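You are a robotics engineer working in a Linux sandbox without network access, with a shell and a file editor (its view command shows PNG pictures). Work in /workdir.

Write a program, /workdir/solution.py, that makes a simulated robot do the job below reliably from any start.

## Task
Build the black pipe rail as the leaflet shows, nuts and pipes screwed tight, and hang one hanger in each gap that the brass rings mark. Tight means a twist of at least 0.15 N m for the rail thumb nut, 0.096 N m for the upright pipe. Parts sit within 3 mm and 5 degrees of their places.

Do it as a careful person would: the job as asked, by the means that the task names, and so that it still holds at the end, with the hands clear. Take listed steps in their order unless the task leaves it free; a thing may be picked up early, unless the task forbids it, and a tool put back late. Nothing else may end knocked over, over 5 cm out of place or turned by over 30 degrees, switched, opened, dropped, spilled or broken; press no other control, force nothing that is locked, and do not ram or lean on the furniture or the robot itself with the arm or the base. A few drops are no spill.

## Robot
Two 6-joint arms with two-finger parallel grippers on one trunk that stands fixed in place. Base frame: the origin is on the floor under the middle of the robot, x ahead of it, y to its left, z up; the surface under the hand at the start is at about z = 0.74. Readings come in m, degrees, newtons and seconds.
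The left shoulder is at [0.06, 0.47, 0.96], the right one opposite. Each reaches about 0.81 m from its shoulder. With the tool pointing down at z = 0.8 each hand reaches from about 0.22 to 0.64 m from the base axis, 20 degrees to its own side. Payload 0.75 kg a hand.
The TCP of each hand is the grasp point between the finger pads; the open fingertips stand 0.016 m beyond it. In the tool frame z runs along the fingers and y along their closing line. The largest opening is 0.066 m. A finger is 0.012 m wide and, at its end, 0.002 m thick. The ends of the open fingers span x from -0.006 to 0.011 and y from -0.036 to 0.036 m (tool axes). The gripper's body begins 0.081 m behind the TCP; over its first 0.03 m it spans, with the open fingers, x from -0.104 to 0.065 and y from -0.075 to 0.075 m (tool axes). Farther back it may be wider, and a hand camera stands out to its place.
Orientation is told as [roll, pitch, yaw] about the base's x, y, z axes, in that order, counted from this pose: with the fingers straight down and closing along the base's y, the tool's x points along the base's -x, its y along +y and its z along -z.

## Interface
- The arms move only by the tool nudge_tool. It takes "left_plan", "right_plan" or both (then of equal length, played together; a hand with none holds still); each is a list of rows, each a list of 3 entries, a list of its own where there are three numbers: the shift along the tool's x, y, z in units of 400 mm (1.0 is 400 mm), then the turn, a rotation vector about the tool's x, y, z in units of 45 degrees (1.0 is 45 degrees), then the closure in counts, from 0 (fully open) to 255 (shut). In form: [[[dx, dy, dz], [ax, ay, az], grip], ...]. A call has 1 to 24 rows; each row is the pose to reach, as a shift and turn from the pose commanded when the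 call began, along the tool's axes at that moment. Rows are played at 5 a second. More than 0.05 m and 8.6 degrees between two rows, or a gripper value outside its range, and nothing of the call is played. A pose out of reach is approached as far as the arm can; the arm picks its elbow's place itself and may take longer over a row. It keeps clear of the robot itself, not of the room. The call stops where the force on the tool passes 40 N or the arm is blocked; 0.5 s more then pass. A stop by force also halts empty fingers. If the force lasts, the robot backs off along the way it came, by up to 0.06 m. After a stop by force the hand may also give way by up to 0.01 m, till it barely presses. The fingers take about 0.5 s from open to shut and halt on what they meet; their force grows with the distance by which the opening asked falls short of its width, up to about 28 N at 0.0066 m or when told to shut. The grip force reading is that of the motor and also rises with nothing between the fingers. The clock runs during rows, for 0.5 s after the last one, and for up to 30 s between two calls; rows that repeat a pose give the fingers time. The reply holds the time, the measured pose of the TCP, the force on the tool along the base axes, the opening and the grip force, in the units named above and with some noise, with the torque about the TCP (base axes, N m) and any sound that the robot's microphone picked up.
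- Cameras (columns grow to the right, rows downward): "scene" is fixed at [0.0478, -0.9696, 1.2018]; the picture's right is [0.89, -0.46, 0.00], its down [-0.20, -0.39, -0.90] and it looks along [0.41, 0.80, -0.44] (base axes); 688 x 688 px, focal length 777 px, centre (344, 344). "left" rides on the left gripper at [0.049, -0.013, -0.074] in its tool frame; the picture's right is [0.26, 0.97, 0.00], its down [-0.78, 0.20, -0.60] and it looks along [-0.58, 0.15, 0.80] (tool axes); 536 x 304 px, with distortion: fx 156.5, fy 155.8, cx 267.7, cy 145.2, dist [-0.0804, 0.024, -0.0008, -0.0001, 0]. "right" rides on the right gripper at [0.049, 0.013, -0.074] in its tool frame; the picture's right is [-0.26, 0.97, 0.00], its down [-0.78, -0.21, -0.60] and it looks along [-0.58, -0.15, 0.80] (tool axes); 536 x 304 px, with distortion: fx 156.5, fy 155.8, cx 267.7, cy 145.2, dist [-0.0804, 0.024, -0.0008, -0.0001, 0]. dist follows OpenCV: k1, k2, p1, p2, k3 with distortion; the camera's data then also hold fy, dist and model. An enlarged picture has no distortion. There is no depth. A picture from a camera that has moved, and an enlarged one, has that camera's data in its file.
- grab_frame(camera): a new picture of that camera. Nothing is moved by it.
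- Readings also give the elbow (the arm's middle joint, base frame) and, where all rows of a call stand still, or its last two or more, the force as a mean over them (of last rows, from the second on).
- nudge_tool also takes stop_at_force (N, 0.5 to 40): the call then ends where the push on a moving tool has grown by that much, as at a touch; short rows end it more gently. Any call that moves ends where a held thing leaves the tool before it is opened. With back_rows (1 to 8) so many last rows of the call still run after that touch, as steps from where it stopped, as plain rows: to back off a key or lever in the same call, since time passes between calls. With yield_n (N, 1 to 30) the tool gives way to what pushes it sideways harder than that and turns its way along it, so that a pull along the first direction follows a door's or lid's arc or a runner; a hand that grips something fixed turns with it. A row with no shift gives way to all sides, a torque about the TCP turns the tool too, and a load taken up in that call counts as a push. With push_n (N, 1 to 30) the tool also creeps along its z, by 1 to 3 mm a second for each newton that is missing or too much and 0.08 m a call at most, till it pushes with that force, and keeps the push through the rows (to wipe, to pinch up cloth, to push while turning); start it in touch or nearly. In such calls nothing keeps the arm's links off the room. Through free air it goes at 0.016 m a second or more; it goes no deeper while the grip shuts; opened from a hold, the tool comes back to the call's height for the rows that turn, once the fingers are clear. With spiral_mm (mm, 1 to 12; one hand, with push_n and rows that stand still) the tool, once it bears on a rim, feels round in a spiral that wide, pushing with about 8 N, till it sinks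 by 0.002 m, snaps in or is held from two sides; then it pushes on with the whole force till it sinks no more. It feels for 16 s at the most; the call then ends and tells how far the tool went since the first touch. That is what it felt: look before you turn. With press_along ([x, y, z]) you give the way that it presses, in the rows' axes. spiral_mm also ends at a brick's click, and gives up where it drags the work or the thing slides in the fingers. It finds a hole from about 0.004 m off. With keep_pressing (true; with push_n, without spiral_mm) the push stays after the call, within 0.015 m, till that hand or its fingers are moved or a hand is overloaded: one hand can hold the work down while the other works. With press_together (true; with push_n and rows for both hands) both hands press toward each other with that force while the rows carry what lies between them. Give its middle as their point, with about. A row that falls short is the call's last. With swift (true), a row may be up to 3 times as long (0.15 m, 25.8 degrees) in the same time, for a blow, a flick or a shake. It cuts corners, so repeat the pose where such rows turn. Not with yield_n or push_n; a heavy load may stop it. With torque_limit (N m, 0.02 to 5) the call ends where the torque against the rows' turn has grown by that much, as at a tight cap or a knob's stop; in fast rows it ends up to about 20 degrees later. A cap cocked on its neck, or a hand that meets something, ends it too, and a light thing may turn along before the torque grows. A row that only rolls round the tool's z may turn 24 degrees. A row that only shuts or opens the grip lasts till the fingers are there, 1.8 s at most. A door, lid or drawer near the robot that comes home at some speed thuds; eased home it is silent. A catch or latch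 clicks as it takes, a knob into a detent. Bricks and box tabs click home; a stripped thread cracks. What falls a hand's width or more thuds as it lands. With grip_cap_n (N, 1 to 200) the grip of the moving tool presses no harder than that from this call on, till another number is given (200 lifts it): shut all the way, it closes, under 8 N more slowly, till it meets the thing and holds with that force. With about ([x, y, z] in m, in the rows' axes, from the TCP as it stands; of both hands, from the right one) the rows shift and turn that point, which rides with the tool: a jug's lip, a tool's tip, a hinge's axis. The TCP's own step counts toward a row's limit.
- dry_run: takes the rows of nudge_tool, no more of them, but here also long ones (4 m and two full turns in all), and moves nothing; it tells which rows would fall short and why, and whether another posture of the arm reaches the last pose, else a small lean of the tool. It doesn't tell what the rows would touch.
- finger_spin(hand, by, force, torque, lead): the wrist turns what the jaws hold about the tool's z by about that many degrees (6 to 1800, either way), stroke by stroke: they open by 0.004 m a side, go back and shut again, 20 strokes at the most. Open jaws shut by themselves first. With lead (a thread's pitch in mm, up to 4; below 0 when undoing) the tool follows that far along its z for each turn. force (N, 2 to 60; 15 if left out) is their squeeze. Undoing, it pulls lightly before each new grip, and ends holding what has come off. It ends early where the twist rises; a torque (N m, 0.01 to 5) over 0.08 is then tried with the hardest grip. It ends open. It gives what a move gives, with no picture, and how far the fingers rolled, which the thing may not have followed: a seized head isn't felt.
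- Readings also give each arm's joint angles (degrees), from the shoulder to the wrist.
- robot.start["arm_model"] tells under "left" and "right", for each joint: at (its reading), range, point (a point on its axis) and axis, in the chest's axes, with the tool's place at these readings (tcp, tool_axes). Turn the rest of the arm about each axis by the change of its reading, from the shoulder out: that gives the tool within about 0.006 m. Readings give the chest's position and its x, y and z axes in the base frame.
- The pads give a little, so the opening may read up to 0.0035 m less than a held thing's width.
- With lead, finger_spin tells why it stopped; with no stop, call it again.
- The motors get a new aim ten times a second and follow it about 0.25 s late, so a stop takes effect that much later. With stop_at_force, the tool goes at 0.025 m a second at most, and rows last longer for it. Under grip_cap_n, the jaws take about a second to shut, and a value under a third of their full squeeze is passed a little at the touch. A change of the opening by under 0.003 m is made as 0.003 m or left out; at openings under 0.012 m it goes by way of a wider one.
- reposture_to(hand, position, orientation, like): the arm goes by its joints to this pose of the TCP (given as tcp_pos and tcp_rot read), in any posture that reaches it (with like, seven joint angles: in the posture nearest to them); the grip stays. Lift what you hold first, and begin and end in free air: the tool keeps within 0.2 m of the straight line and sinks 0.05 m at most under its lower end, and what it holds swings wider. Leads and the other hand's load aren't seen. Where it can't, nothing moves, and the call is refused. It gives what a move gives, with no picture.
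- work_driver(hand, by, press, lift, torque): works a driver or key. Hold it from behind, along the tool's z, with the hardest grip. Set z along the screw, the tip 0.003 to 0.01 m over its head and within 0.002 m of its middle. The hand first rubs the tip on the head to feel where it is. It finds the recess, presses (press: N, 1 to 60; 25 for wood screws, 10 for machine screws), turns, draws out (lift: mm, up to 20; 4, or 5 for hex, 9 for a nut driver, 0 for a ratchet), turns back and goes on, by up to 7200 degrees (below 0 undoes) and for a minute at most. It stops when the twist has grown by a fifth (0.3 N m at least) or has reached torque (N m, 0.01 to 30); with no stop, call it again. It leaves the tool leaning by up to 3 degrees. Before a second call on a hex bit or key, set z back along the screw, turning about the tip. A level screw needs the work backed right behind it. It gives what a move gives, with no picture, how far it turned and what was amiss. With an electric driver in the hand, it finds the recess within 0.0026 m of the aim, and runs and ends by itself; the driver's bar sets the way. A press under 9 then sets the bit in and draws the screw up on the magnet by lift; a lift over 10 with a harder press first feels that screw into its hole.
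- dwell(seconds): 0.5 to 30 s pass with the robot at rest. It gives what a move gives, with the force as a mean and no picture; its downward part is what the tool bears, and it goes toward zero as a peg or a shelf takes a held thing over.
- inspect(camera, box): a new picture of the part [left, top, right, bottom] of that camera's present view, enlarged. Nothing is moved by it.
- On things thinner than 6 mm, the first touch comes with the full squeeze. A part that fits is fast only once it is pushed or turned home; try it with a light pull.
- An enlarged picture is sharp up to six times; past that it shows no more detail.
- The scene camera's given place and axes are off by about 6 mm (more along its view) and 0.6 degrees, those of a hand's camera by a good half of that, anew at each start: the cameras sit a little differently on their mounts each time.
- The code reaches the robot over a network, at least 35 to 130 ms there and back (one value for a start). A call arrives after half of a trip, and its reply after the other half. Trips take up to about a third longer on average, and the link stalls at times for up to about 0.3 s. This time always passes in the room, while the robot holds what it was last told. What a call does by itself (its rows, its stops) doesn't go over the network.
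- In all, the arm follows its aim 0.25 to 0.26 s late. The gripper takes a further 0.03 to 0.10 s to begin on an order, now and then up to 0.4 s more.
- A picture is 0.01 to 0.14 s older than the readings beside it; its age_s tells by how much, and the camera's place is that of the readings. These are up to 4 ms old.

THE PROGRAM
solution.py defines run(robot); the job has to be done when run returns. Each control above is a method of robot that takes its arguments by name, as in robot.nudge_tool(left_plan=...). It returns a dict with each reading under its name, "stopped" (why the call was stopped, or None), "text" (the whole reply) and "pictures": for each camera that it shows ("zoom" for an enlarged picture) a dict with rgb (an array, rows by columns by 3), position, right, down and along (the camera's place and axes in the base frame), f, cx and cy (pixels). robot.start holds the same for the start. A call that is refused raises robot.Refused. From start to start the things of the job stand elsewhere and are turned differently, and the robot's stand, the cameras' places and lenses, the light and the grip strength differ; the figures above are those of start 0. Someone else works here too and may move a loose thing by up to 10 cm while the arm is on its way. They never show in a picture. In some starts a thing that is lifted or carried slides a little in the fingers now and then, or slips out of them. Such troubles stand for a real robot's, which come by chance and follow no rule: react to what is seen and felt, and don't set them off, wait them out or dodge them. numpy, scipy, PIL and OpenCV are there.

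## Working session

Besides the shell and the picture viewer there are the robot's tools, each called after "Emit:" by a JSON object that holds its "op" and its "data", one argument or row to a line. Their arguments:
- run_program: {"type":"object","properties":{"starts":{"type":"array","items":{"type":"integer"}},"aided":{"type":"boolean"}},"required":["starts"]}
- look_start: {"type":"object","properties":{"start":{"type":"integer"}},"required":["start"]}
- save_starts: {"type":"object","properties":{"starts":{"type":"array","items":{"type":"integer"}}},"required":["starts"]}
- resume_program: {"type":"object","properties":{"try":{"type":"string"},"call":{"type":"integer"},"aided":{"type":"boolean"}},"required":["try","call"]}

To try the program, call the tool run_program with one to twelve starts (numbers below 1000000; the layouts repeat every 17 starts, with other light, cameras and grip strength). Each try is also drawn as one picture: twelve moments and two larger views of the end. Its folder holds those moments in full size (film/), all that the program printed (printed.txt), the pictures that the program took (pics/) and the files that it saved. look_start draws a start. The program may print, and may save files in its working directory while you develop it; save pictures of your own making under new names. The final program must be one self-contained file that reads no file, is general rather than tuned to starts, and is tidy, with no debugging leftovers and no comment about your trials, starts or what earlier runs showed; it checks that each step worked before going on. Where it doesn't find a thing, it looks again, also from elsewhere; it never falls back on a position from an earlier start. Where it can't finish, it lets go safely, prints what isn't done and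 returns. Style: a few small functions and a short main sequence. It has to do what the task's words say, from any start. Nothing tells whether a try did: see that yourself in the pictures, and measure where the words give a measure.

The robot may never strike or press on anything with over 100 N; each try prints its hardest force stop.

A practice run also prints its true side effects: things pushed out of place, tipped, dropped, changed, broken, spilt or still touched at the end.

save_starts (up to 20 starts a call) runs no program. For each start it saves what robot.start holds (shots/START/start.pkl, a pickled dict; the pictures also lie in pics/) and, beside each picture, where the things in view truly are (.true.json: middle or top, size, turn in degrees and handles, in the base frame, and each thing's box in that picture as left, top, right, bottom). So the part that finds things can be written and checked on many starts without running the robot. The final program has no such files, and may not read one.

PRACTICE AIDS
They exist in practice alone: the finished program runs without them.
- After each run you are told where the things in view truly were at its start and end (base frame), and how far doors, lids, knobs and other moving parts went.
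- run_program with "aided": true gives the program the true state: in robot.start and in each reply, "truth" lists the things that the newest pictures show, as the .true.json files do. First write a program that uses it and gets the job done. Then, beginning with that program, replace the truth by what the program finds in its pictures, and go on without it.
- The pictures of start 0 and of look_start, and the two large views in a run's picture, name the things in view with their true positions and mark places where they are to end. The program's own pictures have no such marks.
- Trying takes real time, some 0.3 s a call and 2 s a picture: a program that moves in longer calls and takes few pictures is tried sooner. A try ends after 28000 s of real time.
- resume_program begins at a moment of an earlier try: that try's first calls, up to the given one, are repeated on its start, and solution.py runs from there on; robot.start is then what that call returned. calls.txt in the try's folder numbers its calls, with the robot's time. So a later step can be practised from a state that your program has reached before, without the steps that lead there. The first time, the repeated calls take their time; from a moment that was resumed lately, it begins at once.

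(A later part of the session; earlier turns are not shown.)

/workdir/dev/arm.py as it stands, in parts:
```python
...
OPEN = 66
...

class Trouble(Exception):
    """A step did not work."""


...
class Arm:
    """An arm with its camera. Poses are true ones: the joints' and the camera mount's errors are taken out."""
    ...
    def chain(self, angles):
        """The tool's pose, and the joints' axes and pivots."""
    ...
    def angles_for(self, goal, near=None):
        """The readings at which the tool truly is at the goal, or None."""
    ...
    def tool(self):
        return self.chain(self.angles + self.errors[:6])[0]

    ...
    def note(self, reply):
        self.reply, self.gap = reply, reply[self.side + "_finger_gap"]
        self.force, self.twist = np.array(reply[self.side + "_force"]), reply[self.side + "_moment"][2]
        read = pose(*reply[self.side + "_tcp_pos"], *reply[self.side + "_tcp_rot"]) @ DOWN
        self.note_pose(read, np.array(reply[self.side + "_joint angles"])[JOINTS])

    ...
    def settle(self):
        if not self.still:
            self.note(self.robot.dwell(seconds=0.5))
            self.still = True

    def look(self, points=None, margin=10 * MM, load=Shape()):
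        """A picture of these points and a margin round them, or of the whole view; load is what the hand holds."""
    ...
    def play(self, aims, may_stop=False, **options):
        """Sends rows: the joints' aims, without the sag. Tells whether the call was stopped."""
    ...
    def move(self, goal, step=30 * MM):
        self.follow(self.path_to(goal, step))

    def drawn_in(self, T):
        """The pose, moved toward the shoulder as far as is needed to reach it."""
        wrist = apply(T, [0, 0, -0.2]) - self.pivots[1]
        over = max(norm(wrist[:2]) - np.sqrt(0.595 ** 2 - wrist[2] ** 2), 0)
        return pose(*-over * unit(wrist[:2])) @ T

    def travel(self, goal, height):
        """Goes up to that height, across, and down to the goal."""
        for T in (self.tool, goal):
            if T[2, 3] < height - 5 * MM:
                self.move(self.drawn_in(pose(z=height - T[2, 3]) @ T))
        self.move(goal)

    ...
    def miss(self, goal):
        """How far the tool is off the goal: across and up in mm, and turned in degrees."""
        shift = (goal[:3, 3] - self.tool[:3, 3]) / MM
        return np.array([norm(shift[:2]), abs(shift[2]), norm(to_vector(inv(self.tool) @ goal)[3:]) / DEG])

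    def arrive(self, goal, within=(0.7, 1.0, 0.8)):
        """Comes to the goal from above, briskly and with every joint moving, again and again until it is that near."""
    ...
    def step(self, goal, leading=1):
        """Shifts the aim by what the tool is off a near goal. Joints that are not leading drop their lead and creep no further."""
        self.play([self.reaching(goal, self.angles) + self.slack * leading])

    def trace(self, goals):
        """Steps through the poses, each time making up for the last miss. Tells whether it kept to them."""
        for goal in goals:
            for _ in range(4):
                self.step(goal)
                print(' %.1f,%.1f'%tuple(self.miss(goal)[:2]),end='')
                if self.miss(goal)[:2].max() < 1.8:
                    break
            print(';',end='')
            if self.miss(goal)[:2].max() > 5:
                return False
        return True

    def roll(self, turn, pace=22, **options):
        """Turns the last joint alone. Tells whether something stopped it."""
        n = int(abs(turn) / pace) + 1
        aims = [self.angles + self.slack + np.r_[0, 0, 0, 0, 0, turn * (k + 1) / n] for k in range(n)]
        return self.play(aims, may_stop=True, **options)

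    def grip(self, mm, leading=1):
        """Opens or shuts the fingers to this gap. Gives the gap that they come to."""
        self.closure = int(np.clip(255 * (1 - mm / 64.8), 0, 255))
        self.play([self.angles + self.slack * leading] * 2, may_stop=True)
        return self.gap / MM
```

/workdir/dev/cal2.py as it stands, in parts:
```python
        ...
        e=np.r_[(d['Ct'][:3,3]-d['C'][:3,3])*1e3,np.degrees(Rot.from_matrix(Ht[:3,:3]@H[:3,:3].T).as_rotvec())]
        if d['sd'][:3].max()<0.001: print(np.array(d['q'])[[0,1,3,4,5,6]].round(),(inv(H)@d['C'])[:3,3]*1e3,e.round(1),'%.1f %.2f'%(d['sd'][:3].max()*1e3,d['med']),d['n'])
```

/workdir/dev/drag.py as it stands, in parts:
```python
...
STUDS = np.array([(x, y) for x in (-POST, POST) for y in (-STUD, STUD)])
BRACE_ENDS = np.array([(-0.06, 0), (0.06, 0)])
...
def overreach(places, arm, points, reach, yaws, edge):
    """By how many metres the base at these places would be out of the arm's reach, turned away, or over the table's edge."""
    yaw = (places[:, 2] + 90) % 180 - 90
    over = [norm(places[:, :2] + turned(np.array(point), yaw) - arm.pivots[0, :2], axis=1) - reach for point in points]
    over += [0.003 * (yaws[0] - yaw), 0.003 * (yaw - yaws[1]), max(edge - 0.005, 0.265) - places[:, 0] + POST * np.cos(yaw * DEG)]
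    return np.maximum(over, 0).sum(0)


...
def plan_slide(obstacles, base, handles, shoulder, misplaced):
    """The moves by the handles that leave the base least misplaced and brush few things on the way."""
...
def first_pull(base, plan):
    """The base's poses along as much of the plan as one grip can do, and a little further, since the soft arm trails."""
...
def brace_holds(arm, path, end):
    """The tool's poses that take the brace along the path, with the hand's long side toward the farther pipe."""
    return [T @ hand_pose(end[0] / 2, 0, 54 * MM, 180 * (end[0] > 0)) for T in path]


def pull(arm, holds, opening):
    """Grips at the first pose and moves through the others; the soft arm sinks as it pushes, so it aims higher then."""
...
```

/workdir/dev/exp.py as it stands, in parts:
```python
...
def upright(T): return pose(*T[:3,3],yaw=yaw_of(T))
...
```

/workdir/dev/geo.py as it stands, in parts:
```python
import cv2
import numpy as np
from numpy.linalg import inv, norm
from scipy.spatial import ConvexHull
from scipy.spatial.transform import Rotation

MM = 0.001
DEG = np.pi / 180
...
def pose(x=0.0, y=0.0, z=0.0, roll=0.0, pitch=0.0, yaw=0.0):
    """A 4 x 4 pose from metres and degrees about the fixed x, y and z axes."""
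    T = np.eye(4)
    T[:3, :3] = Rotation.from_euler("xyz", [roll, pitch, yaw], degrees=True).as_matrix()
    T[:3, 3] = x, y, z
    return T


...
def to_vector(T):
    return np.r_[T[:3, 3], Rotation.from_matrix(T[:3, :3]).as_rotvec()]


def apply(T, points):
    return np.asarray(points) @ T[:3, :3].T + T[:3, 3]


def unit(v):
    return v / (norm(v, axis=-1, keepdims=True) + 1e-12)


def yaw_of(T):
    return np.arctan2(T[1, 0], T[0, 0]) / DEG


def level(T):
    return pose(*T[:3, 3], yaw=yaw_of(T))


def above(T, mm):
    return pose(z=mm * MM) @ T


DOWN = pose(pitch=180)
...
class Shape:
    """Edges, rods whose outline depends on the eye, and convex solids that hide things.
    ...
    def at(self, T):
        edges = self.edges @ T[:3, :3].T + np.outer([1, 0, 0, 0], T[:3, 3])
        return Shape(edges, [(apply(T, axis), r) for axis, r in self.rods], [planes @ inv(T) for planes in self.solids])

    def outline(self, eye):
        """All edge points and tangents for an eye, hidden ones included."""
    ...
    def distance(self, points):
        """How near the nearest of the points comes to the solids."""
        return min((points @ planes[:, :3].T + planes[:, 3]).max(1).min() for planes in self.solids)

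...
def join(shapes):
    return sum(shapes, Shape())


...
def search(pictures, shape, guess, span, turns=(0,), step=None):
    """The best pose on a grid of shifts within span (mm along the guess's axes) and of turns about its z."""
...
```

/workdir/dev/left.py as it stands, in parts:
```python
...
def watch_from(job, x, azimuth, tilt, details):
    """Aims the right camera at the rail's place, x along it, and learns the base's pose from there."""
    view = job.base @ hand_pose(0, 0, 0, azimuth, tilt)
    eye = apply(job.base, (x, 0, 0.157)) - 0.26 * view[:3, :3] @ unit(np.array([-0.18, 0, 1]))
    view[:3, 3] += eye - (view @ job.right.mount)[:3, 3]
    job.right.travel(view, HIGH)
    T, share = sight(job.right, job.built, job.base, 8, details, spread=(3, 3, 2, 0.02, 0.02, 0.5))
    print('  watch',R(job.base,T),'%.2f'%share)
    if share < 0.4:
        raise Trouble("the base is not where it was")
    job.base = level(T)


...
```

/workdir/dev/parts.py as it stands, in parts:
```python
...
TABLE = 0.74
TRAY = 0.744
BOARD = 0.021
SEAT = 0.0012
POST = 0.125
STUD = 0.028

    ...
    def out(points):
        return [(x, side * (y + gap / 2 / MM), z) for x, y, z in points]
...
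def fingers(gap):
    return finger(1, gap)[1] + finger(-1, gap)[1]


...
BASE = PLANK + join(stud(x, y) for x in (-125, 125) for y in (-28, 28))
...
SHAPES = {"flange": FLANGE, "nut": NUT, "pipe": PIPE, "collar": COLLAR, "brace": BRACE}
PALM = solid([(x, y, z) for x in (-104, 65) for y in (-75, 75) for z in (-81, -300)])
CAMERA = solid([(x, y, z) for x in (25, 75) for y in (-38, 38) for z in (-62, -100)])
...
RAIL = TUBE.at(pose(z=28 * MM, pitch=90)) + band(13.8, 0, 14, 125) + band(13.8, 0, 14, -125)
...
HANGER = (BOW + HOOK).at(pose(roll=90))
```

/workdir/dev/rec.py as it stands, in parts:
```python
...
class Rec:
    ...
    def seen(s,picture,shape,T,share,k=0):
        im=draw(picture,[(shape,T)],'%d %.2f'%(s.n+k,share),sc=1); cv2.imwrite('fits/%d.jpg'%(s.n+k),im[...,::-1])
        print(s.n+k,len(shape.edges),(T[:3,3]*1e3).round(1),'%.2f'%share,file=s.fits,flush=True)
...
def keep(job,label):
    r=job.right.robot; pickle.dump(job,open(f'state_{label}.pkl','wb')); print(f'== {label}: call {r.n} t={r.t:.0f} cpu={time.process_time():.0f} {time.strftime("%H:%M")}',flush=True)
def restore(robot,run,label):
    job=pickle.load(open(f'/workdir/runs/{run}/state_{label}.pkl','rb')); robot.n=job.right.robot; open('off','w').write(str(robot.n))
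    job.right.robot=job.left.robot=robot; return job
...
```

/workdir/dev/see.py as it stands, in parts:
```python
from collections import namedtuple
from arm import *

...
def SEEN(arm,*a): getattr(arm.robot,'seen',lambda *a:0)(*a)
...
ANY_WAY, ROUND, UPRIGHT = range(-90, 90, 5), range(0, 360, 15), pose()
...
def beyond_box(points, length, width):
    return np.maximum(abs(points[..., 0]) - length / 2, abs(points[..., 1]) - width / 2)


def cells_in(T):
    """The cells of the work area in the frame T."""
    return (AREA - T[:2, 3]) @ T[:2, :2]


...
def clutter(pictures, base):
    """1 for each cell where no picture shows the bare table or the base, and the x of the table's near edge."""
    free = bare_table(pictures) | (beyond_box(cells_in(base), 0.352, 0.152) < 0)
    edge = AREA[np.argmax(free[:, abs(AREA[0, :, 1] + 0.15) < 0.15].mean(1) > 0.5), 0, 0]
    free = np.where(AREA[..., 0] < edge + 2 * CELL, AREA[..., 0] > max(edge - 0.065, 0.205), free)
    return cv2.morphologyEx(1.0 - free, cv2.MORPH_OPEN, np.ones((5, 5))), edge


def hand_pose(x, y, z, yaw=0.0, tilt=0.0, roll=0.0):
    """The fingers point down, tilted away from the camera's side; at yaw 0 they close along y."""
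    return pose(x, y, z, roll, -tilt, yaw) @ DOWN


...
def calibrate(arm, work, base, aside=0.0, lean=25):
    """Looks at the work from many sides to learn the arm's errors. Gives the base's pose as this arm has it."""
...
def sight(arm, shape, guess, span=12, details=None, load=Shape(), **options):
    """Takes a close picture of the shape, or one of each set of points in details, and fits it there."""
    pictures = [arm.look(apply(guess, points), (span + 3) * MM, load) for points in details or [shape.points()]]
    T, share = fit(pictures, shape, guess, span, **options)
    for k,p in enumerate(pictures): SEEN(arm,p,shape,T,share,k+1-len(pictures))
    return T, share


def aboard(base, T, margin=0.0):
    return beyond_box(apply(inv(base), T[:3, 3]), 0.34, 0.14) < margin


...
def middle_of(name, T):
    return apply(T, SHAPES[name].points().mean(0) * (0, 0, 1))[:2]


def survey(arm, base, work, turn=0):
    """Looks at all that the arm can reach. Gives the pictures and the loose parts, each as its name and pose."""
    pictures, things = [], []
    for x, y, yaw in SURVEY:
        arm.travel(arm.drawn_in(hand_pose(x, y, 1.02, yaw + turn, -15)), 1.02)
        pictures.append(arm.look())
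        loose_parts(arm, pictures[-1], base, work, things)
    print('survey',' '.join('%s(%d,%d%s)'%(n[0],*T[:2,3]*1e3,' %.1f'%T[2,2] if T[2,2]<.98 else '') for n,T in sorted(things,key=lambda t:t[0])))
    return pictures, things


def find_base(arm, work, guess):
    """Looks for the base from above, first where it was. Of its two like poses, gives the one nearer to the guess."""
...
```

```bash
cd /workdir; cat > dev/task.py <<'E'
from drag import *

# ---------------------------------------------------------------- taking and placing with the right hand; heights are in mm

SAFE = 0.97
PLATFORM = np.array([(0.19, y, z) for y in np.arange(-0.7, 0.7, 0.01) for z in (0.78, 0.83)])
SMALL = "nut", "collar"

# How a part is held: the fingertips' height on it and their offset, its width, the opening, and the hand's turns.
# How it goes in: its turns, its holes, the heights over its place of the rim and of letting go, and the twist that it needs.
Handling = namedtuple("Handling", "tips aside width opening grips turns holes rim lowest torque")
HANDLING = {"flange": Handling(7, -2.5, 27.5, 36, (0, 180), (0, 180), [(0, STUD, 0), (0, -STUD, 0)], 21, -1, 0),
            "nut": Handling(8, -1, 23, 36, ROUND, ROUND, [(0, 0, 0)], 16, 8, 0.15),
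            "pipe": Handling(120, -2.5, 16.5, 36, ROUND, ROUND, [(0, 0, 0)], 11, 4, 0.096),
            "collar": Handling(8, -2.5, 24.5, 38, ROUND, ROUND, [(0, 0, 0)], 139, 45, 0),
            "brace": Handling(-6, 10, 43.5, 60, (0, 180), (0, 180), [(POST, 0, 0), (-POST, 0, 0)], 119, -1, 0)}
def R(a,b): return (to_vector(inv(a)@b)*np.repeat([1e3,1/DEG],3)).round(1)


class Job:
    """The two arms and what is known of the work: the base's pose, what is built on it, and what lies about."""

    def __init__(self, robot):
        self.right, self.left = Arm(robot, "right"), Arm(robot, "left")
        self.base, self.built = pose(0.42, -0.15, TABLE + BOARD, yaw=90), BASE
        self.needed = 2 * ["flange", "nut", "nut", "pipe", "collar"] + ["brace"]
        self.things, self.clutter, self.edge = [], None, None
        self.across, self.next_hanger, self.retrying = None, None, False

    def obstacles(self, but=None):
        loose = [apply(T, SHAPES[name].points()) for name, T in self.things if T is not but]
        return np.concatenate(loose + [apply(self.base, self.built.points()), PLATFORM])

    def look_round(self):
        """Finds the loose parts, from other sides too if some are missing."""
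        self.things, pictures = [], []
        for turn in (0, 40, -40):
            pictures += survey(self.right, self.base, self.built, self.things, turn)
            if not Counter(self.needed) - Counter(name for name, _ in self.things):
                break
        self.clutter, self.edge = clutter(pictures, self.base)


def pinch(tips, yaw, aside):
    """The tool's pose in a part's frame with the fingertips at this height."""
    return pose(z=tips * MM, yaw=yaw) @ DOWN @ pose(aside * MM, 0, -16 * MM)


def best_of(arm, tools, opening, points):
    """The index of the tool's pose that is within reach, clear of the points, and turns the wrist least."""
    hand = fingers(opening * MM) + PALM + CAMERA

    def merit(tool):
        angles = arm.angles_for(tool)
        if angles is None or arm.angles_for(above(tool, 40)) is None:
            return -np.inf
        return min(hand.distance(apply(inv(tool), points)), 0.012) - 2e-5 * abs(angles[5])
    return int(np.argmax([merit(tool) for tool in tools]))


def lower(arm, goal, push=9):
    """Steps straight down to the goal, or until something holds the hand up. Gives how many mm it fell short."""
    free, leading, owed = arm.force[2], np.array([0, 1, 1, 0, 1, 0]), 0
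    left = (arm.tool[2, 3] - goal[2, 3]) / MM; l0=left
    while left > 0.5 and owed < push and arm.force[2] - free < push:
        aim = max(left - 3.5, -0.5)
        arm.step(above(goal, aim), leading)
        left, leading = (arm.tool[2, 3] - goal[2, 3]) / MM, 1
        owed += left - aim
    print('  lower %.1f left %.1f owed %.1f dF %.1f'%(l0,left,owed,arm.force[2]-free),arm.miss(goal).round(1))
    return left


def holding(arm):
    """Whether the hand still holds its load."""
    if arm.load and abs(arm.gap / MM - arm.load.width) > 3:
        arm.load = None
    return bool(arm.load)


def seize(arm, name, T, width):
    """Shuts the fingers on the part at T and lifts it."""
    arm.grip(0)
    arm.load = Load(name, inv(arm.tool) @ T, width)
    arm.move(above(arm.tool, 40), 10 * MM)
    if not holding(arm):
        raise Trouble(f"the {name} is not in the hand")


def let_go(arm, opening, rise):
    arm.load = None
    arm.grip(opening, leading=0)
    arm.move(arm.drawn_in(above(arm.tool, rise)), 15 * MM)


def take(job, name, seen):
    """Picks up the part that was seen standing at this pose."""
    arm, how, points = job.right, HANDLING[name], job.obstacles(but=seen)
    job.things = [thing for thing in job.things if thing[1] is not seen]
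    tips = max(how.tips, (TRAY_RIM - seen[2, 3]) / MM) if name in SMALL else how.tips
    hands = [pinch(tips, yaw, how.aside) for yaw in how.grips]
    hand = hands[best_of(arm, [level(seen) @ hand for hand in hands], how.opening, points)]
    over = SHAPES[name].points()[:, 2].max() / MM - tips + 2
    arm.grip(how.opening)
    arm.travel(above(level(seen) @ hand, over + 25), SAFE)
    T, share = sight(arm, SHAPES[name], seen, turns=(-4, 0, 4) if name == "flange" else (0,), spread=(5, 5, 3, 2, 2, 4))
    print('take',name,(T[:3,3]*1e3).round(1),R(level(seen),T),'%.2f'%share)
    if share < 0.55:
        raise Trouble(f"the {name} is no longer where it was")
    arm.arrive(above(level(T) @ hand, over), (1, 2, 1))
    if lower(arm, level(T) @ hand) > 4:
        raise Trouble(f"the fingers do not get round the {name}")
    seize(arm, name, T, how.width)


def in_hand(arm):
    """Learns how the load truly sits in the hand; it may have swung between the pads."""
    if not holding(arm):
        raise Trouble("the part has left the hand")
    shape, pivot = SHAPES[arm.load.name], pose(z=12 * MM, roll=90)
    n = int(norm(apply(inv(pivot) @ arm.load.held, shape.points()), axis=1).max() / 0.006) + 1
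    T, share = sight(arm, shape, arm.tool @ arm.load.held, 5, turns=np.linspace(-12, 12, 2 * n + 1),
                     spread=(2, 2, 1, 0.5, 3, 2), pivot=arm.tool @ pivot)
    d=R(arm.tool @ arm.load.held,T); (abs(d).max()>.8 or share<.6) and print('  inhand',d,'%.2f'%share,arm.gap)
    if share > 0.35:
        arm.load = arm.load._replace(held=inv(arm.tool) @ T)


def tool_for(arm, T):
    """The tool's pose that has the load at T."""
    return T @ inv(arm.load.held)


def carry(job, goal):
    """Takes the load to the tool's goal, no higher than it takes to clear what stands near the way."""
    arm, points = job.right, job.obstacles()
    load = apply(arm.load.held, SHAPES[arm.load.name].points())
    off = cdist(points[:, :2], np.linspace(arm.tool[:2, 3], goal[:2, 3], 30)).min(1)
    tops = [points[off < radius, 2].max(initial=0.785) + more
            for radius, more in ((norm(load[:, :2], axis=1).max() + 0.045, load[:, 2].max() + 0.02), (0.14, -0.04))]
    arm.travel(goal, max(tops))


def turned_to_suit(job, place, turns):
    """The place on the base, turned in the way that suits the loaded hand best."""
    arm, how = job.right, HANDLING[job.right.load.name]
    places = [place @ pose(yaw=yaw) for yaw in turns]
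    tools = [tool_for(arm, above(job.base @ T, how.lowest * (place[2, 3] > 0.01))) for T in places]
    return places[best_of(arm, tools, how.opening, job.obstacles())]


def set_down(job):
    """Stands the load on a free spot of the base."""
    arm, name = job.right, job.right.load.name
    spots = [pose(x, y, SEAT) for x in (0, -0.05, 0.05) for y in (-0.03, 0.03)]
    taken = [middle_of(*thing) for thing in job.things] + [(0, 0)]
    spot = max(spots, key=lambda T: min(norm(taken - (job.base @ T)[:2, 3], axis=1).min(), 0.04))
    goal = tool_for(arm, job.base @ turned_to_suit(job, spot, ROUND))
    carry(job, above(goal, 25))
    arm.arrive(above(goal, 5), (3, 2, 2))
    lower(arm, above(goal, -2), 6)
    job.things.append((name, level(arm.tool @ arm.load.held)))
    let_go(arm, HANDLING[name].opening, 45)


# ---------------------------------------------------------------- sliding the base to where the arms reach it

def slide(job, handles, holds, opening, misplaced):
    """Pulls the base by the handles until it is placed well enough; small parts in its way ride on it."""
    arm, obstacles = job.right, job.clutter.copy()
    for name, T in job.things:
        if name in SMALL and T[2, 3] < job.base[2, 3] - 0.01:
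            obstacles[norm(cells_in(T), axis=-1) < 0.02] *= 0.1
    for _ in range(16):
        obstacles[beyond_box(cells_in(job.base), 0.34, 0.14) < 0] = 0
        plan = plan_slide(obstacles, job.base, handles, arm.pivots[0, :2], misplaced)
        print('base',job.base[:2,3].round(3),round(yaw_of(job.base)),'off %.3f'%misplaced(np.array([[*job.base[:2,3],yaw_of(job.base)]]))[0],'plan',''.join(str(norm(handles-m[:2],axis=1).argmin()) for m in plan))
        if not len(plan):
            break
        path = first_pull(job.base, plan)
        for name, T in list(job.things):
            if name in SMALL and not aboard(job.base, T) and any(aboard(base, T, 0.025) for base in path):
                take(job, name, T)
                set_down(job)
        pull(arm, holds(arm, path, plan[0, :2]), opening)
        before, job.base = job.base, find_base(arm, job.built, path[-1])
        job.things = [(name, job.base @ inv(before) @ T if aboard(before, T) else T) for name, T in job.things]


def slide_to_right_hand(job):
    slide(job, STUDS, stud_holds, 26, lambda places: overreach(places, job.right, [(POST, 0), (-POST, 0)], 0.535, (-3, 22), job.edge))
    job.base = job.base @ pose(yaw=180 * (job.base[0, 0] < 0))


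def slide_to_left_hand(job):
    wrists = [(0.081, 0.174), (-0.081, 0.174)]
    slide(job, BRACE_ENDS, brace_holds, 60, lambda places: overreach(places, job.left, wrists, 0.565, (8, 25), job.edge))


# ---------------------------------------------------------------- building with the right hand

def sight_base(job, place, load=Shape()):
    """Learns the base's pose anew from the end at which the place is, or that the hand's camera faces."""
    end = np.sign(place[0, 3] or -job.right.tool[:3, 0] @ job.base[:3, 0])
    points = job.built.points()
    T, share = sight(job.right, job.built, job.base, 12, [points[end * points[:, 0] > 0.08]], load, spread=(5, 5, 1.5, 0.2, 0.2, 1))
    d=R(job.base,T); (abs(d).max()>1 or share<.6) and print('  post',d,'%.2f'%share)
    if share < 0.45:
        raise Trouble("the base is not where it was")
    job.base = level(T)


def depth(job, place):
    """How far the higher hole of the held part is past its rim."""
    arm, how = job.right, HANDLING[job.right.load.name]
    return how.rim - apply(inv(job.base @ place) @ arm.tool @ arm.load.held, how.holes)[:, 2].max() / MM


def enter(job, place):
    """Brings the held part over its rim and a little way past it."""
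    arm, name = job.right, job.right.load.name
    rim = HANDLING[name].rim
    for _ in range(5):
        carry(job, arm.drawn_in(tool_for(arm, above(job.base @ place, rim + 25)) @ pose(-0.04, 0.04)))
        in_hand(arm)
        sight_base(job, place, SHAPES[name].at(arm.load.held))
        arm.arrive(tool_for(arm, above(job.base @ place, rim + 1.5)))
        print('  at',R(job.base@place,arm.tool@arm.load.held))
        if lower(arm, tool_for(arm, above(job.base @ place, rim - 7))) > 3.5 and name != "brace":
            arm.play([arm.angles + arm.slack] * 2, may_stop=True, push_n=8, spiral_mm=4)
            print('  spiral',R(job.base@place,arm.tool@arm.load.held),arm.force)
        in_hand(arm)
        if depth(job, place) > 3.5:
            return
        arm.move(above(arm.tool, 25))
    raise Trouble(f"the {name} does not go in")


def sink(job, place):
    """Lowers the part that has entered; where it jams, it is lifted a little and levelled."""
    arm, how = job.right, HANDLING[job.right.load.name]
    for _ in range(5):
        if depth(job, place) > how.rim - how.lowest - 3.5 and (how.torque or arm.force[2] > 9):
            return
        goal = above(job.base @ place, how.lowest)
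        goal[:2, 3] = (arm.tool @ arm.load.held)[:2, 3]
        lower(arm, tool_for(arm, goal))
        in_hand(arm)
        print('  at',R(job.base@place,arm.tool@arm.load.held))
        if depth(job, place) > how.rim - how.lowest - 3.5:
            return
        arm.step(above(arm.tool, min(10, depth(job, place) - 3)), leading=0)
    raise Trouble("the part jams on its way down")


def put(job, name, place):
    """Fetches a part, unless it is in the hand, and lowers it to its place. Gives the pose at which it is held there."""
    arm = job.right
    if not holding(arm):
        loose = [T for thing, T in job.things if thing == name]
        if not loose:
            raise Trouble(f"no {name} is to be seen")
        take(job, name, max(loose, key=lambda T: T[1, 3]))
    place = turned_to_suit(job, place, HANDLING[name].turns)
    enter(job, place)
    sink(job, place)
    return level(arm.tool @ arm.load.held)


def regrip(arm, name, T, wrist):
    """Lets go of the part near T, turns the wrist back above it, and takes it anew on the wrist's axis. Gives its pose."""
    how = HANDLING[name]
    let_go(arm, how.opening, 24)
    arm.roll(wrist - arm.angles[5], torque_limit=0.4)
    T, share = sight(arm, SHAPES[name], T, 5, spread=(1.5, 1.5, 2, 0.5, 0.5, 0.1))
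    if share < 0.5:
        raise Trouble(f"the {name} is not where it was left")
    goal = pose(*T[:3, 3], yaw=yaw_of(arm.tool @ DOWN)) @ pinch(max(how.tips, 16), 0, 0)
    arm.arrive(goal, (0.9, 1.1, 1))
    print('  regrip %.2f'%share,arm.miss(goal).round(1),end='')
    if abs(arm.grip(0) - how.width) > 3:
        raise Trouble(f"the fingers missed the {name}")
    arm.step(above(arm.tool, -2), leading=0)
    return level(T)


def wring(arm):
    """Turns on in small steps until the slipping fingers walk off."""
    start, gap = arm.tool[:2, 3], arm.gap; tw=[]
    for k in range(8):
        arm.roll(6); tw.append(arm.twist)
        if k and (norm(arm.tool[:2, 3] - start) > 2 * MM or arm.gap < gap - 1 * MM):
            break
    print(tw,end='')


def screw(job, name, T):
    """Turns the part at T in, stroke by stroke, until it has twice withstood a fresh grip and been wrung till the fingers slip."""
    arm, firm, wrist = job.right, 0, -165
    for _ in range(24):
        T = regrip(arm, name, T, wrist)
        start = arm.angles[5]
        resists = arm.roll(120 - start, 13, torque_limit=0.06)
        firm = firm + 1 if resists and arm.angles[5] - start < 35 else 0
        print((inv(job.base)@T)[:3,3].round(4)*1e3,'turn %.0f'%(arm.angles[5]-start),arm.twist,end=' ')
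        if resists:
            wring(arm)
        print()
        if firm == 2:
            return
        crosswise = arm.angles[5] + yaw_of(inv(job.base) @ arm.tool @ DOWN) - 115
        wrist = (crosswise + 165) % 180 - 165 if resists else -165
    raise Trouble(f"the {name} does not get tight")


def part_at(job, name, place):
    """Looks from above for a part on its place. Gives its pose, or None."""
    arm = job.right
    sight_base(job, place)
    T, share = sight(arm, SHAPES[name], job.base @ place, 4, load=job.built.at(inv(arm.tool) @ job.base), spread=(1, 1, 3, 3, 3, 2))
    print(name,R(job.base@place,T),'%.2f'%share)
    return T if share > 0.45 else None


def seated(job, place, T):
    off = to_vector(inv(job.base @ place) @ T)
    return norm(off[:2]) < 3 * MM and abs(off[2]) < 4 * MM and norm(off[3:5]) < 5 * DEG


def fit_part(job, name, place):
    """Puts a part on its place on the base, screws it tight if it has a thread, and checks it."""
    arm, how, T = job.right, HANDLING[name], None
    clear = max(how.rim - how.lowest - how.tips + 15, 45)
    if job.retrying and not holding(arm):
        views = [above(job.base @ place @ pinch(how.tips, yaw, 0), how.lowest + clear) for yaw in how.grips]
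        arm.travel(views[best_of(arm, views, OPEN, job.obstacles())], SAFE)
        T = part_at(job, name, place)
    if T is not None:
        job.things = [thing for thing in job.things if thing[0] != name or norm(thing[1][:2, 3] - T[:2, 3]) > 0.015]
        if not how.torque and not seated(job, place, T):
            take(job, name, T)
    if T is None or arm.load:
        T = put(job, name, place)
        T = above(T, -3 * (name == "nut"))
    if how.torque:
        screw(job, name, T)
    let_go(arm, how.width + 5 if name == "flange" else how.opening, clear)
    T = part_at(job, name, place)
    if T is None or not seated(job, place, T):
        raise Trouble(f"the {name} does not sit on its place")
    job.built += SHAPES[name].at(place)
    job.needed.remove(name)
E
python - <<'E'
import re
p='/workdir/dev/see.py'; s=open(p).read()
s=s.replace('''def survey(arm, base, work, turn=0):
    """Looks at all that the arm can reach. Gives the pictures and the loose parts, each as its name and pose."""
    pictures, things = [], []
''','''def survey(arm, base, work, things, turn):
    """Looks at all that the arm can reach and adds the loose parts to the things, each as its name and pose. Gives the pictures."""
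    pictures = []
''').replace("    return pictures, things\n","    return pictures\n").replace("from collections import namedtuple\n","")
open(p,'w').write(s)
p='/workdir/dev/geo.py'; s=open(p).read()
s=s.replace("import cv2\n","from collections import Counter, namedtuple\n\nimport cv2\n",1).replace("from scipy.spatial import ConvexHull\n","from scipy.spatial import ConvexHull\nfrom scipy.spatial.distance import cdist\n")
open(p,'w').write(s)
p='/workdir/dev/parts.py'; s=open(p).read()
s=s.replace("TRAY = 0.744\n","TRAY = 0.744\nTRAY_RIM = 0.753\n")
open(p,'w').write(s)
p='/workdir/dev/arm.py'; s=open(p).read()
s=s.replace('''

class Trouble(''','''Load = namedtuple("Load", "name held width")


class Trouble(''',1)
open(p,'w').write(s)
E
sed -n 1,16p dev/arm.py; python - <<'E'
import sys; sys.path.insert(0,'/workdir/dev')
from task import *
import pickle
L=pickle.load(open('/workdir/runs/038_start136/log.pkl','rb'))
class Rb: start=L[0][2]
a=Arm(Rb,'right')
for j6 in (0,30):
    q=a.angles.copy(); q[5]=j6; print(j6,yaw_of(a.chain(q)[0]@DOWN))
E
```

```text
from parts import *

# ---------------------------------------------------------------- an arm

OPEN = 66
JOINTS = [0, 1, 3, 4, 5, 6]
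PLAY = np.array([0.27, 0.72, 0.5, 0.14, 0.17, 0.36])   # degrees that a joint's aim leads it by, for its friction
SAG = np.array([0, 0.115, 0.1, 0, 0, 0])               # degrees a joint gives for each N m of the arm's weight
ERROR_SPREAD = np.r_[[3, 1, 1, 4, 3, 4], [4 * MM] * 3, [0.35 * DEG] * 3]
Load = namedtuple("Load", "name held width")


class Trouble(Exception):
    """A step did not work."""


0 15.122998022837645
30 -14.881565452324399
```

```bash
cd /workdir; python - <<'E'
p='/workdir/dev/task.py'; s=open(p).read()
a=s.index('def depth(job'); b=s.index('def regrip(')
s=s[:a]+'''def depth(job, place):
    """How far the higher hole of the held part is past its rim."""
    arm, how = job.right, HANDLING[job.right.load.name]
    off = inv(job.base @ place) @ arm.tool @ arm.load.held
    return how.rim - apply(off, how.holes)[:, 2].max() / MM if norm(off[:2, 3]) < 0.012 else -np.inf


def enter(job, place):
    """Brings the held part over its rim and a little way past it; if it bears on the rim, the hand feels for the hole."""
    arm, name = job.right, job.right.load.name
    rim = HANDLING[name].rim
    carry(job, arm.drawn_in(tool_for(arm, above(job.base @ place, rim + 25)) @ pose(-0.04, 0.04)))
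    in_hand(arm)
    sight_base(job, place, SHAPES[name].at(arm.load.held))
    arm.arrive(tool_for(arm, above(job.base @ place, rim + 1.5)))
    print('  at',R(job.base@place,arm.tool@arm.load.held))
    if lower(arm, tool_for(arm, above(job.base @ place, rim - 7))) > 3.5 and name != "brace":
        arm.play([arm.angles + arm.slack] * 2, may_stop=True, push_n=8, spiral_mm=4)
        print('  spiral',R(job.base@place,arm.tool@arm.load.held),arm.force)


def sink(job, place):
    """Levels and lowers the part that has entered; where it jams, it is eased up again."""
    arm = job.right
    goal = above(job.base @ place, HANDLING[arm.load.name].lowest)
    goal[:2, 3] = (arm.tool @ arm.load.held)[:2, 3]
    if lower(arm, tool_for(arm, goal)) > 3.5:
        arm.move(above(arm.tool, 14), 5 * MM)
        arm.move(above(arm.tool, -4), 5 * MM)


def put(job, name, place):
    """Fetches a part, unless it is in the hand, and lowers it to its place. Gives the pose at which it is held there."""
    arm, how = job.right, HANDLING[name]
    if not holding(arm):
        loose = [T for thing, T in job.things if thing == name and T[2, 2] > 0.9]
        if not loose:
            raise Trouble(f"no {name} is to be seen")
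        take(job, name, max(loose, key=lambda T: T[1, 3]))
    place = turned_to_suit(job, place, how.turns)
    for _ in range(8):
        (enter if depth(job, place) < 3.5 else sink)(job, place)
        in_hand(arm)
        print('  in',R(job.base@place,arm.tool@arm.load.held))
        if depth(job, place) > how.rim - how.lowest - 3.5:
            return level(arm.tool @ arm.load.held)
    raise Trouble(f"the {name} does not go in")


'''+s[b:]
s=s.replace('''def screw(job, name, T):
    """Turns the part at T in, stroke by stroke, until it has twice withstood a fresh grip and been wrung till the fingers slip."""
    arm, firm, wrist = job.right, 0, -165
''','''def screw(job, name, T, place):
    """Turns the part at T in, stroke by stroke, until it has twice withstood a fresh grip and been wrung till the fingers slip."""
    arm, firm, wrist = job.right, 0, -165
    T[2, 3] = min(T[2, 3], (job.base @ place)[2, 3] + THREAD)
''').replace("print((inv(job.base)@T)[:3,3].round(4)*1e3,","print((inv(job.base@place)@T)[:3,3].round(4)*1e3,").replace("- 115\n","- 125\n")
s=s.replace('''        T = put(job, name, place)
        T = above(T, -3 * (name == "nut"))
''','''        T = put(job, name, place)
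''').replace("screw(job, name, T)\n","screw(job, name, T, place)\n").replace("if thing[0] != name or norm(thing[1]","if norm(thing[1]")
s=s.replace("Load(name, inv(arm.tool) @ T, width)","Load(name, inv(arm.tool) @ T, width, arm.tool)")
open(p,'w').write(s)
p='/workdir/dev/arm.py'; s=open(p).read()
s=s.replace('"name held width"','"name held width home"')
s=s.replace("""                print(' %.1f,%.1f'%tuple(self.miss(goal)[:2]),end='')
""","").replace("            print(';',end='')\n","            print(' %.1f,%.1f'%tuple(self.miss(goal)[:2]),end='')\n")
open(p,'w').write(s)
p='/workdir/dev/parts.py'; s=open(p).read()
s=s.replace("POST = 0.125\n","THREAD = 0.0045\nPOST = 0.125\n")
open(p,'w').write(s)
E
cat > dev/left.py <<'E'
from task import *

# ---------------------------------------------------------------- the left hand's work, watched by the right camera

REST = {"left": hand_pose(0.3, 0.3, 1.05), "right": hand_pose(0.3, -0.5, 1.05)}
LOOKOUTS = [(0.38, 0.22, -90), (0.44, 0.30, -90), (0.34, 0.14, -90), (0.36, 0.24, 0), (0.46, 0.16, 0)]
RAIL_PLACE = pose(z=143 * MM)
GAPS = 0.081, 0.048, 0.016, -0.016, -0.048, -0.081
THROAT = [(-54, 58), (-42, 62), (-36, 63.5), (-30, 65), (-24, 67), (-19, 69.5), (-14, 72.5), (-9.5, 75.3), (-6, 78), (-3.5, 81), (-1.5, 84.5)]
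HIGH = 1.0


def backed(tool, mm):
    return tool @ pose(z=-mm * MM)


def calibrate_left(job):
    job.right.travel(REST["right"], 1.05)
    job.across = calibrate(job.left, job.built, job.base, 0.22, 40) @ inv(job.base)


def find_rail(arm):
    for x, y, yaw in LOOKOUTS:
        arm.travel(hand_pose(x, y, 1.02, yaw, -5), 1.02)
        for guess in spots(arm.look(), RAIL_LOOK, (AREA[..., 0] > 0.24) & (AREA[..., 1] > 0)):
            T, share = sight(arm, RAIL, guess, 20, turns=(-2, 0, 2))
            print('rail',(T[:3,3]*1e3).round(1),'%.1f %.2f'%(yaw_of(T),share))
            if share > 0.45:
                return T
    raise Trouble("the rail is not to be seen")


def find_hanger(arm):
    """The first of the hangers that stand in the row."""
    for x, y, yaw in LOOKOUTS:
        arm.travel(hand_pose(x, y, 1.02, yaw, -5), 1.02)
        middle = pose(0.39, 0.17, TRAY, yaw=90)
        picture = arm.look(apply(middle, [(0.14 * i, 0.2 * j, 0) for i in (1, -1) for j in (1, -1)]))
        T, share = fit([picture], HANGER, search([picture], HANGER, middle, (110, 220, 0), range(-9, 10, 3), 1.5), 4)
        row = [fit([picture], HANGER, T @ pose(y=0.034 * k), 8, spread=(5, 3, 1, 1, 0.5, 1)) for k in range(5, -1, -1)]
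        print('row',(T[:3,3]*1e3).round(1),'%.2f'%share,np.round([s for _,s in row],2)); SEEN(arm,picture,HANGER,T,share)
        if share > 0.52:
            return next((other for other, share in row if share > 0.47), T)
    raise Trouble("no hanger is to be seen")


def take_left(arm, name, T, hand, width):
    """Closes in along the fingers, grips and lifts."""
    arm.move(backed(T @ hand, 32), 10 * MM)
    if not arm.trace([backed(T @ hand, mm) for mm in (25, 18, 12, 6, 0)]):
        raise Trouble("the left hand is held up")
    seize(arm, name, T, width); print('  lifted',arm.gap,arm.force)


def fetch_rail(arm):
    T, hand = find_rail(arm), pose(0.018, 0, 0.028, roll=-55) @ DOWN @ pose(z=-7 * MM)
    arm.grip(27)
    arm.travel(backed(level(T) @ hand, 45), HIGH)
    T0=T
    T, share = sight(arm, RAIL, T, 8, spread=(2, 3, 3, 1, 0.5, 1)); print('  near',R(T0,T),'%.2f'%share)
    if share < 0.4:
        raise Trouble("the rail is no longer where it was")
    take_left(arm, "rail", T, hand, 16.5)


def fetch_hanger(job):
    arm, T = job.left, find_hanger(job.left) if job.next_hanger is None else job.next_hanger
    job.next_hanger = None
    hands = [hand_pose(-1 * MM, 0, 45 * MM, 180, tilt) @ pose(-3 * MM, 0, -16 * MM) for tilt in (54, 48, 42)]
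    hand = next((hand for hand in hands if arm.angles_for(T @ hand @ pose(yaw=-4)) is not None), hands[-1])
    arm.grip(18)
    for aside, span, spread in (pose(0.02, 0.06, 0.03), 8, (5, 2, 2, 1, 0.5, 1)), (pose(), 3, (0.5, 2, 1, 1, 0.3, 1)):
        arm.travel(backed(T @ aside @ hand, 45), 0.85 + 3 * aside[2, 3])
        T0=T
        T, share = sight(arm, HANGER, T, span, spread=spread); print('  side',R(T0,T),'%.2f'%share)
        if share < 0.4:
            raise Trouble("the hanger is no longer where it was")
    take_left(arm, "hanger", T, hand, 4.5)
    job.next_hanger = level(T) @ pose(y=-0.034)


def ends_of(shape, lowest):
    points = shape.points()
    return [points[(end * points[:, 0] > 0.08) & (points[:, 2] > lowest)] for end in (1, -1)]


def watch_from(job, x, azimuth, tilt, details):
    """Aims the right camera at the rail's place, x along it, and learns the base's pose from there."""
    view = job.base @ hand_pose(0, 0, 0, azimuth, tilt)
    eye = apply(job.base, (x, 0, 0.157)) - 0.26 * view[:3, :3] @ unit(np.array([-0.18, 0, 1]))
    view[:3, 3] += eye - (view @ job.right.mount)[:3, 3]
    job.right.travel(job.right.drawn_in(view), HIGH)
    T, share = sight(job.right, job.built, job.base, 8, details, spread=(3, 3, 2, 0.02, 0.02, 0.5))
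    print('  watch',R(job.base,T),'%.2f'%share)
    if share < 0.4:
        raise Trouble("the base is not where it was")
    job.base = level(T)


def watched(job, shape, spread, details=None):
    """Learns how the load truly sits in the left hand. Tells whether it was seen."""
    arm = job.left
    arm.settle()
    if not holding(arm):
        raise Trouble("the part has left the hand")
    hand = inv(job.across) @ arm.tool
    screen = (fingers(arm.gap).at(hand) + job.built.at(job.base)).at(inv(job.right.tool))
    T, share = sight(job.right, shape, hand @ arm.load.held, 8, details, screen, turns=np.arange(-14, 15), spread=spread,
                     pivot=hand @ pose(z=10 * MM, roll=90))
    print('  watched',R(hand@arm.load.held,T),'%.2f'%share,'at',R(job.base,T))
    if share > 0.4:
        arm.load = arm.load._replace(held=inv(hand) @ T)
    return share > 0.4


def left_goal(job, place):
    return tool_for(job.left, job.across @ job.base @ place)


def off_place(job, place):
    """The pose of the left hand's load as seen from a place."""
    return inv(job.across @ job.base @ place) @ job.left.tool @ job.left.load.held


def rail_at(job):
    """How far the rail is shifted and turned off its place, or None if it is not there."""
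    watch_from(job, 0, 80, 25, ends_of(job.built, 0.03))
    T, share = sight(job.right, RAIL, job.base @ RAIL_PLACE, 4, ends_of(RAIL, -1), spread=(1, 1, 2, 8, 1, 0.5))
    print('rail sits',R(job.base@RAIL_PLACE,T),'%.2f'%share)
    return to_vector(inv(job.base @ RAIL_PLACE) @ T) if share > 0.4 else None


def put_rail(job):
    arm, view = job.left, (RAIL, (3, 3, 2, 1, 3, 3), ends_of(RAIL, -1))
    if not holding(arm):
        fetch_rail(arm)
    watch_from(job, 0, 80, 25, ends_of(job.built, 0.1))
    for _ in range(5):
        arm.travel(left_goal(job, above(RAIL_PLACE, 38)), HIGH)
        if not watched(job, *view):
            raise Trouble("the rail is not seen in the hand")
        arm.arrive(left_goal(job, above(RAIL_PLACE, 19)), (0.8, 2.5, 0.4))
        watched(job, *view)
        lower(arm, left_goal(job, above(RAIL_PLACE, 1)), 11)
        watched(job, *view)
        if apply(off_place(job, RAIL_PLACE), [(POST, 0, 0), (-POST, 0, 0)])[:, 2].max() < 6 * MM:
            arm.load = None
            arm.grip(50, leading=0)
            return arm.move(backed(arm.tool, 55), 10 * MM)
        arm.move(above(arm.tool, 25), 8 * MM)
    raise Trouble("the rail does not go onto the pipes")


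def fit_rail(job):
    if not job.retrying or holding(job.left) or rail_at(job) is None:
        put_rail(job)
    straighten_rail(job)
    job.built += RAIL.at(RAIL_PLACE)


def straighten_rail(job):
    """The rail can jam aslant on the pipes; a pinch at an elbow sets it upright."""
    arm = job.right
    for end in (-1, -1, 1, -1):
        off = rail_at(job)
        if off is None:
            raise Trouble("the rail is not on the pipes")
        if abs(off[2]) < 2.5 * MM and abs(off[3]) < 3 * DEG:
            return
        hold = job.base @ pose(end * 0.119) @ RAIL_PLACE @ pinch(21, 0, -3)
        arm.grip(50)
        arm.travel(above(hold, 30), HIGH)
        arm.arrive(hold)
        arm.grip(0)
        let_go(arm, OPEN, 50)
    raise Trouble("the rail does not stand upright")


def hooked(x, ahead, up, lean=0):
    """A hanger's place at x along the rail, with the rail's middle at these mm of its outline."""
    return RAIL_PLACE @ pose(x, 0, 28 * MM, pitch=lean, yaw=90) @ pose(-ahead * MM, 0, -up * MM)


def threading(job, x):
    """The hanger's places on its way over the rail, leaning as far as the elbow and the wrist need to stay bent."""
    def path(lean):
        return [hooked(x + ahead * MM / 5, ahead, up, lean) for ahead, up in THROAT]

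    def ease(lean):
        first, last = (job.left.angles_for(left_goal(job, path(lean)[k])) for k in (0, -1))
        return -np.inf if first is None or last is None else min(last[2] - 42, 2 * (first[4] - 12), 0) - 0.3 * abs(lean)
    lean=max(range(-10, 21, 5), key=ease); print('  lean',lean,round(ease(lean),1))
    return path(max(range(-10, 21, 5), key=ease))


def hook_over(job, x):
    """Threads the held hanger over the rail, or draws it back out. Tells whether it is over."""
    arm, view = job.left, (HANGER, (4, 4, 1, 1, 1, 4))
    arm.travel(left_goal(job, threading(job, x)[0]), 0.96)
    if not watched(job, *view):
        raise Trouble("the hanger is not seen in the hand")
    path = threading(job, x)
    for stretch in path[:5], path[5:]:
        arm.trace([left_goal(job, place) for place in stretch])
        watched(job, *view)
    ahead, aside, up = apply(inv(off_place(job, RAIL_PLACE)), (x, 0, 28 * MM)) / MM
    if ahead > -6 and up > 77 and abs(aside) < 8:
        return True
    arm.trace([left_goal(job, place) for place in path[-3::-1]])
    return False


def watch_gap(job, x):
    points = job.built.points()
    watch_from(job, x, 40, 50, [points[(points[:, 2] > 0.1) & (points[:, 0] > x - 0.05)]])


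def hanger_in(job, x):
    """The pose on the base of the hanger that hangs in the gap at x, or None."""
    job.right.robot.dwell(seconds=2)
    T, share = sight(job.right, HANGER, job.base @ hooked(x, 0, 91), 10, load=job.built.at(inv(job.right.tool) @ job.base))
    print('hung',R(job.base@hooked(x,0,91),T),'%.2f'%share)
    return inv(job.base) @ T if share > 0.4 else None


def hang(job, x):
    arm, T = job.left, None
    if job.retrying and not holding(arm):
        watch_gap(job, x)
        T = hanger_in(job, x)
    if T is None:
        if not holding(arm):
            fetch_hanger(job)
        watch_gap(job, x)
        if not any(hook_over(job, x) for _ in range(4)):
            raise Trouble("the hanger does not go over the rail")
        arm.load = None
        arm.grip(18)
        arm.move(pose(*0.055 * job.base[:3, 1]) @ arm.tool, 10 * MM)
        T = hanger_in(job, x)
    if T is None:
        raise Trouble("the hanger does not hang")
    job.built += Shape(solids=HANGER.at(T).solids)
E
cat > dev/main.py <<'E'
from left import *

# ---------------------------------------------------------------- the whole job


def calibrate_right(job):
    job.left.move(REST["left"])
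    job.base = calibrate(job.right, BASE, find_base(job.right, BASE, job.base))
    job.look_round()


def withdraw(arm):
    """Frees the hand from the work and takes it to its rest, with its load if it has one."""
    if not holding(arm):
        arm.grip(arm.gap / MM + 10, leading=0)
        arm.move(arm.drawn_in(backed(arm.tool, 45)), 15 * MM)
    arm.travel(REST[arm.side], 1.05)
    if not arm.load:
        arm.grip(OPEN)


def put_back(arm):
    arm.travel(above(arm.load.home, 30), 1.05)
    arm.arrive(above(arm.load.home, 20), (1, 2, 2))
    lower(arm, arm.load.home)
    arm.load = None


def recover(job):
    """Takes stock after a step has failed."""
    withdraw(job.left)
    withdraw(job.right)
    job.base, job.next_hanger = find_base(job.right, job.built, job.base), None
    if job.needed and job.clutter is not None and not job.right.load:
        job.look_round()


def attempt(job, step, *details):
    """Tries a step several times. Tells whether it worked."""
    for k in range(6):
        job.retrying = k > 0
        try:
            if job.retrying:
                recover(job)
            step(job, *details)
            return True
        except (Trouble, job.right.robot.Refused) as trouble:
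            print("Trouble:", trouble)
    return False


def clear_hands(job):
    for arm in job.left, job.right:
        if holding(arm):
            put_back(arm)
        withdraw(arm)


ENDS = POST, -POST
STEPS = [("finding the base", calibrate_right),
         ("sliding the base within the right hand's reach", slide_to_right_hand),
         *[("a flange", fit_part, "flange", pose(x, 0, SEAT)) for x in ENDS],
         *[("a thumb nut", fit_part, "nut", pose(x, y, SEAT + 5 * MM)) for x in ENDS for y in (STUD, -STUD)],
         *[("a pipe", fit_part, "pipe", pose(x, 0, SEAT + 6 * MM)) for x in ENDS],
         *[("a collar", fit_part, "collar", pose(x, 0, SEAT + 17 * MM)) for x in ENDS],
         ("the brace", fit_part, "brace", pose(z=SEAT + 37 * MM)),
         ("sliding the base within the left hand's reach", slide_to_left_hand),
         ("finding the base with the left camera", calibrate_left),
         ("the top rail", fit_rail),
         *[("a hanger", hang, x) for x in GAPS],
         ("the last check of the top rail", straighten_rail)]


def run(robot):
    job, steps = Job(robot), list(STEPS)
    while steps and attempt(job, *steps[0][1:]):
        steps.pop(0)
    try:
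        clear_hands(job)
    except (Trouble, robot.Refused) as trouble:
        print("The hands are not clear:", trouble)
    print("Not done: " + ", ".join(step[0] for step in steps) if steps else "Done.")
E
cat > dev/go.py <<'E'
from exp import wrap, say
from rec import keep, restore
import main
from main import *
def go(robot,run=None,k=0,last=99,tries=3):
    if run: job=restore(robot,run,'%02d'%(k-1)); job.right.note(robot.start); job.left.note(robot.start)
    else: job=Job(robot)
    for i in range(k,min(last+1,len(STEPS))):
        name,f,*args=STEPS[i]; print('>>',i,name)
        for n in range(tries):
            job.retrying=n>0
            try:
                if n: recover(job)
                f(job,*args); break
            except (Trouble,robot.Refused) as e:
                import traceback
                print('TROUBLE call',robot.n,repr(e),' < '.join(f.name for f in traceback.extract_tb(e.__traceback__)[:0:-1]))
        else: print('FAILED',i,name); return
        keep(job,'%02d'%i)
    if last>=len(STEPS)-1: clear_hands(job)
    print('DONE')
E
cat > solution.py <<'E'
import sys; sys.path.insert(0,'/workdir/dev')
from go import *
@wrap
def run(robot): go(robot)
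E
cd dev; python -c "import go"; python -m pyflakes task.py 2>/dev/null | grep -v "may be undefined" | head
```

```text
(no output)
```

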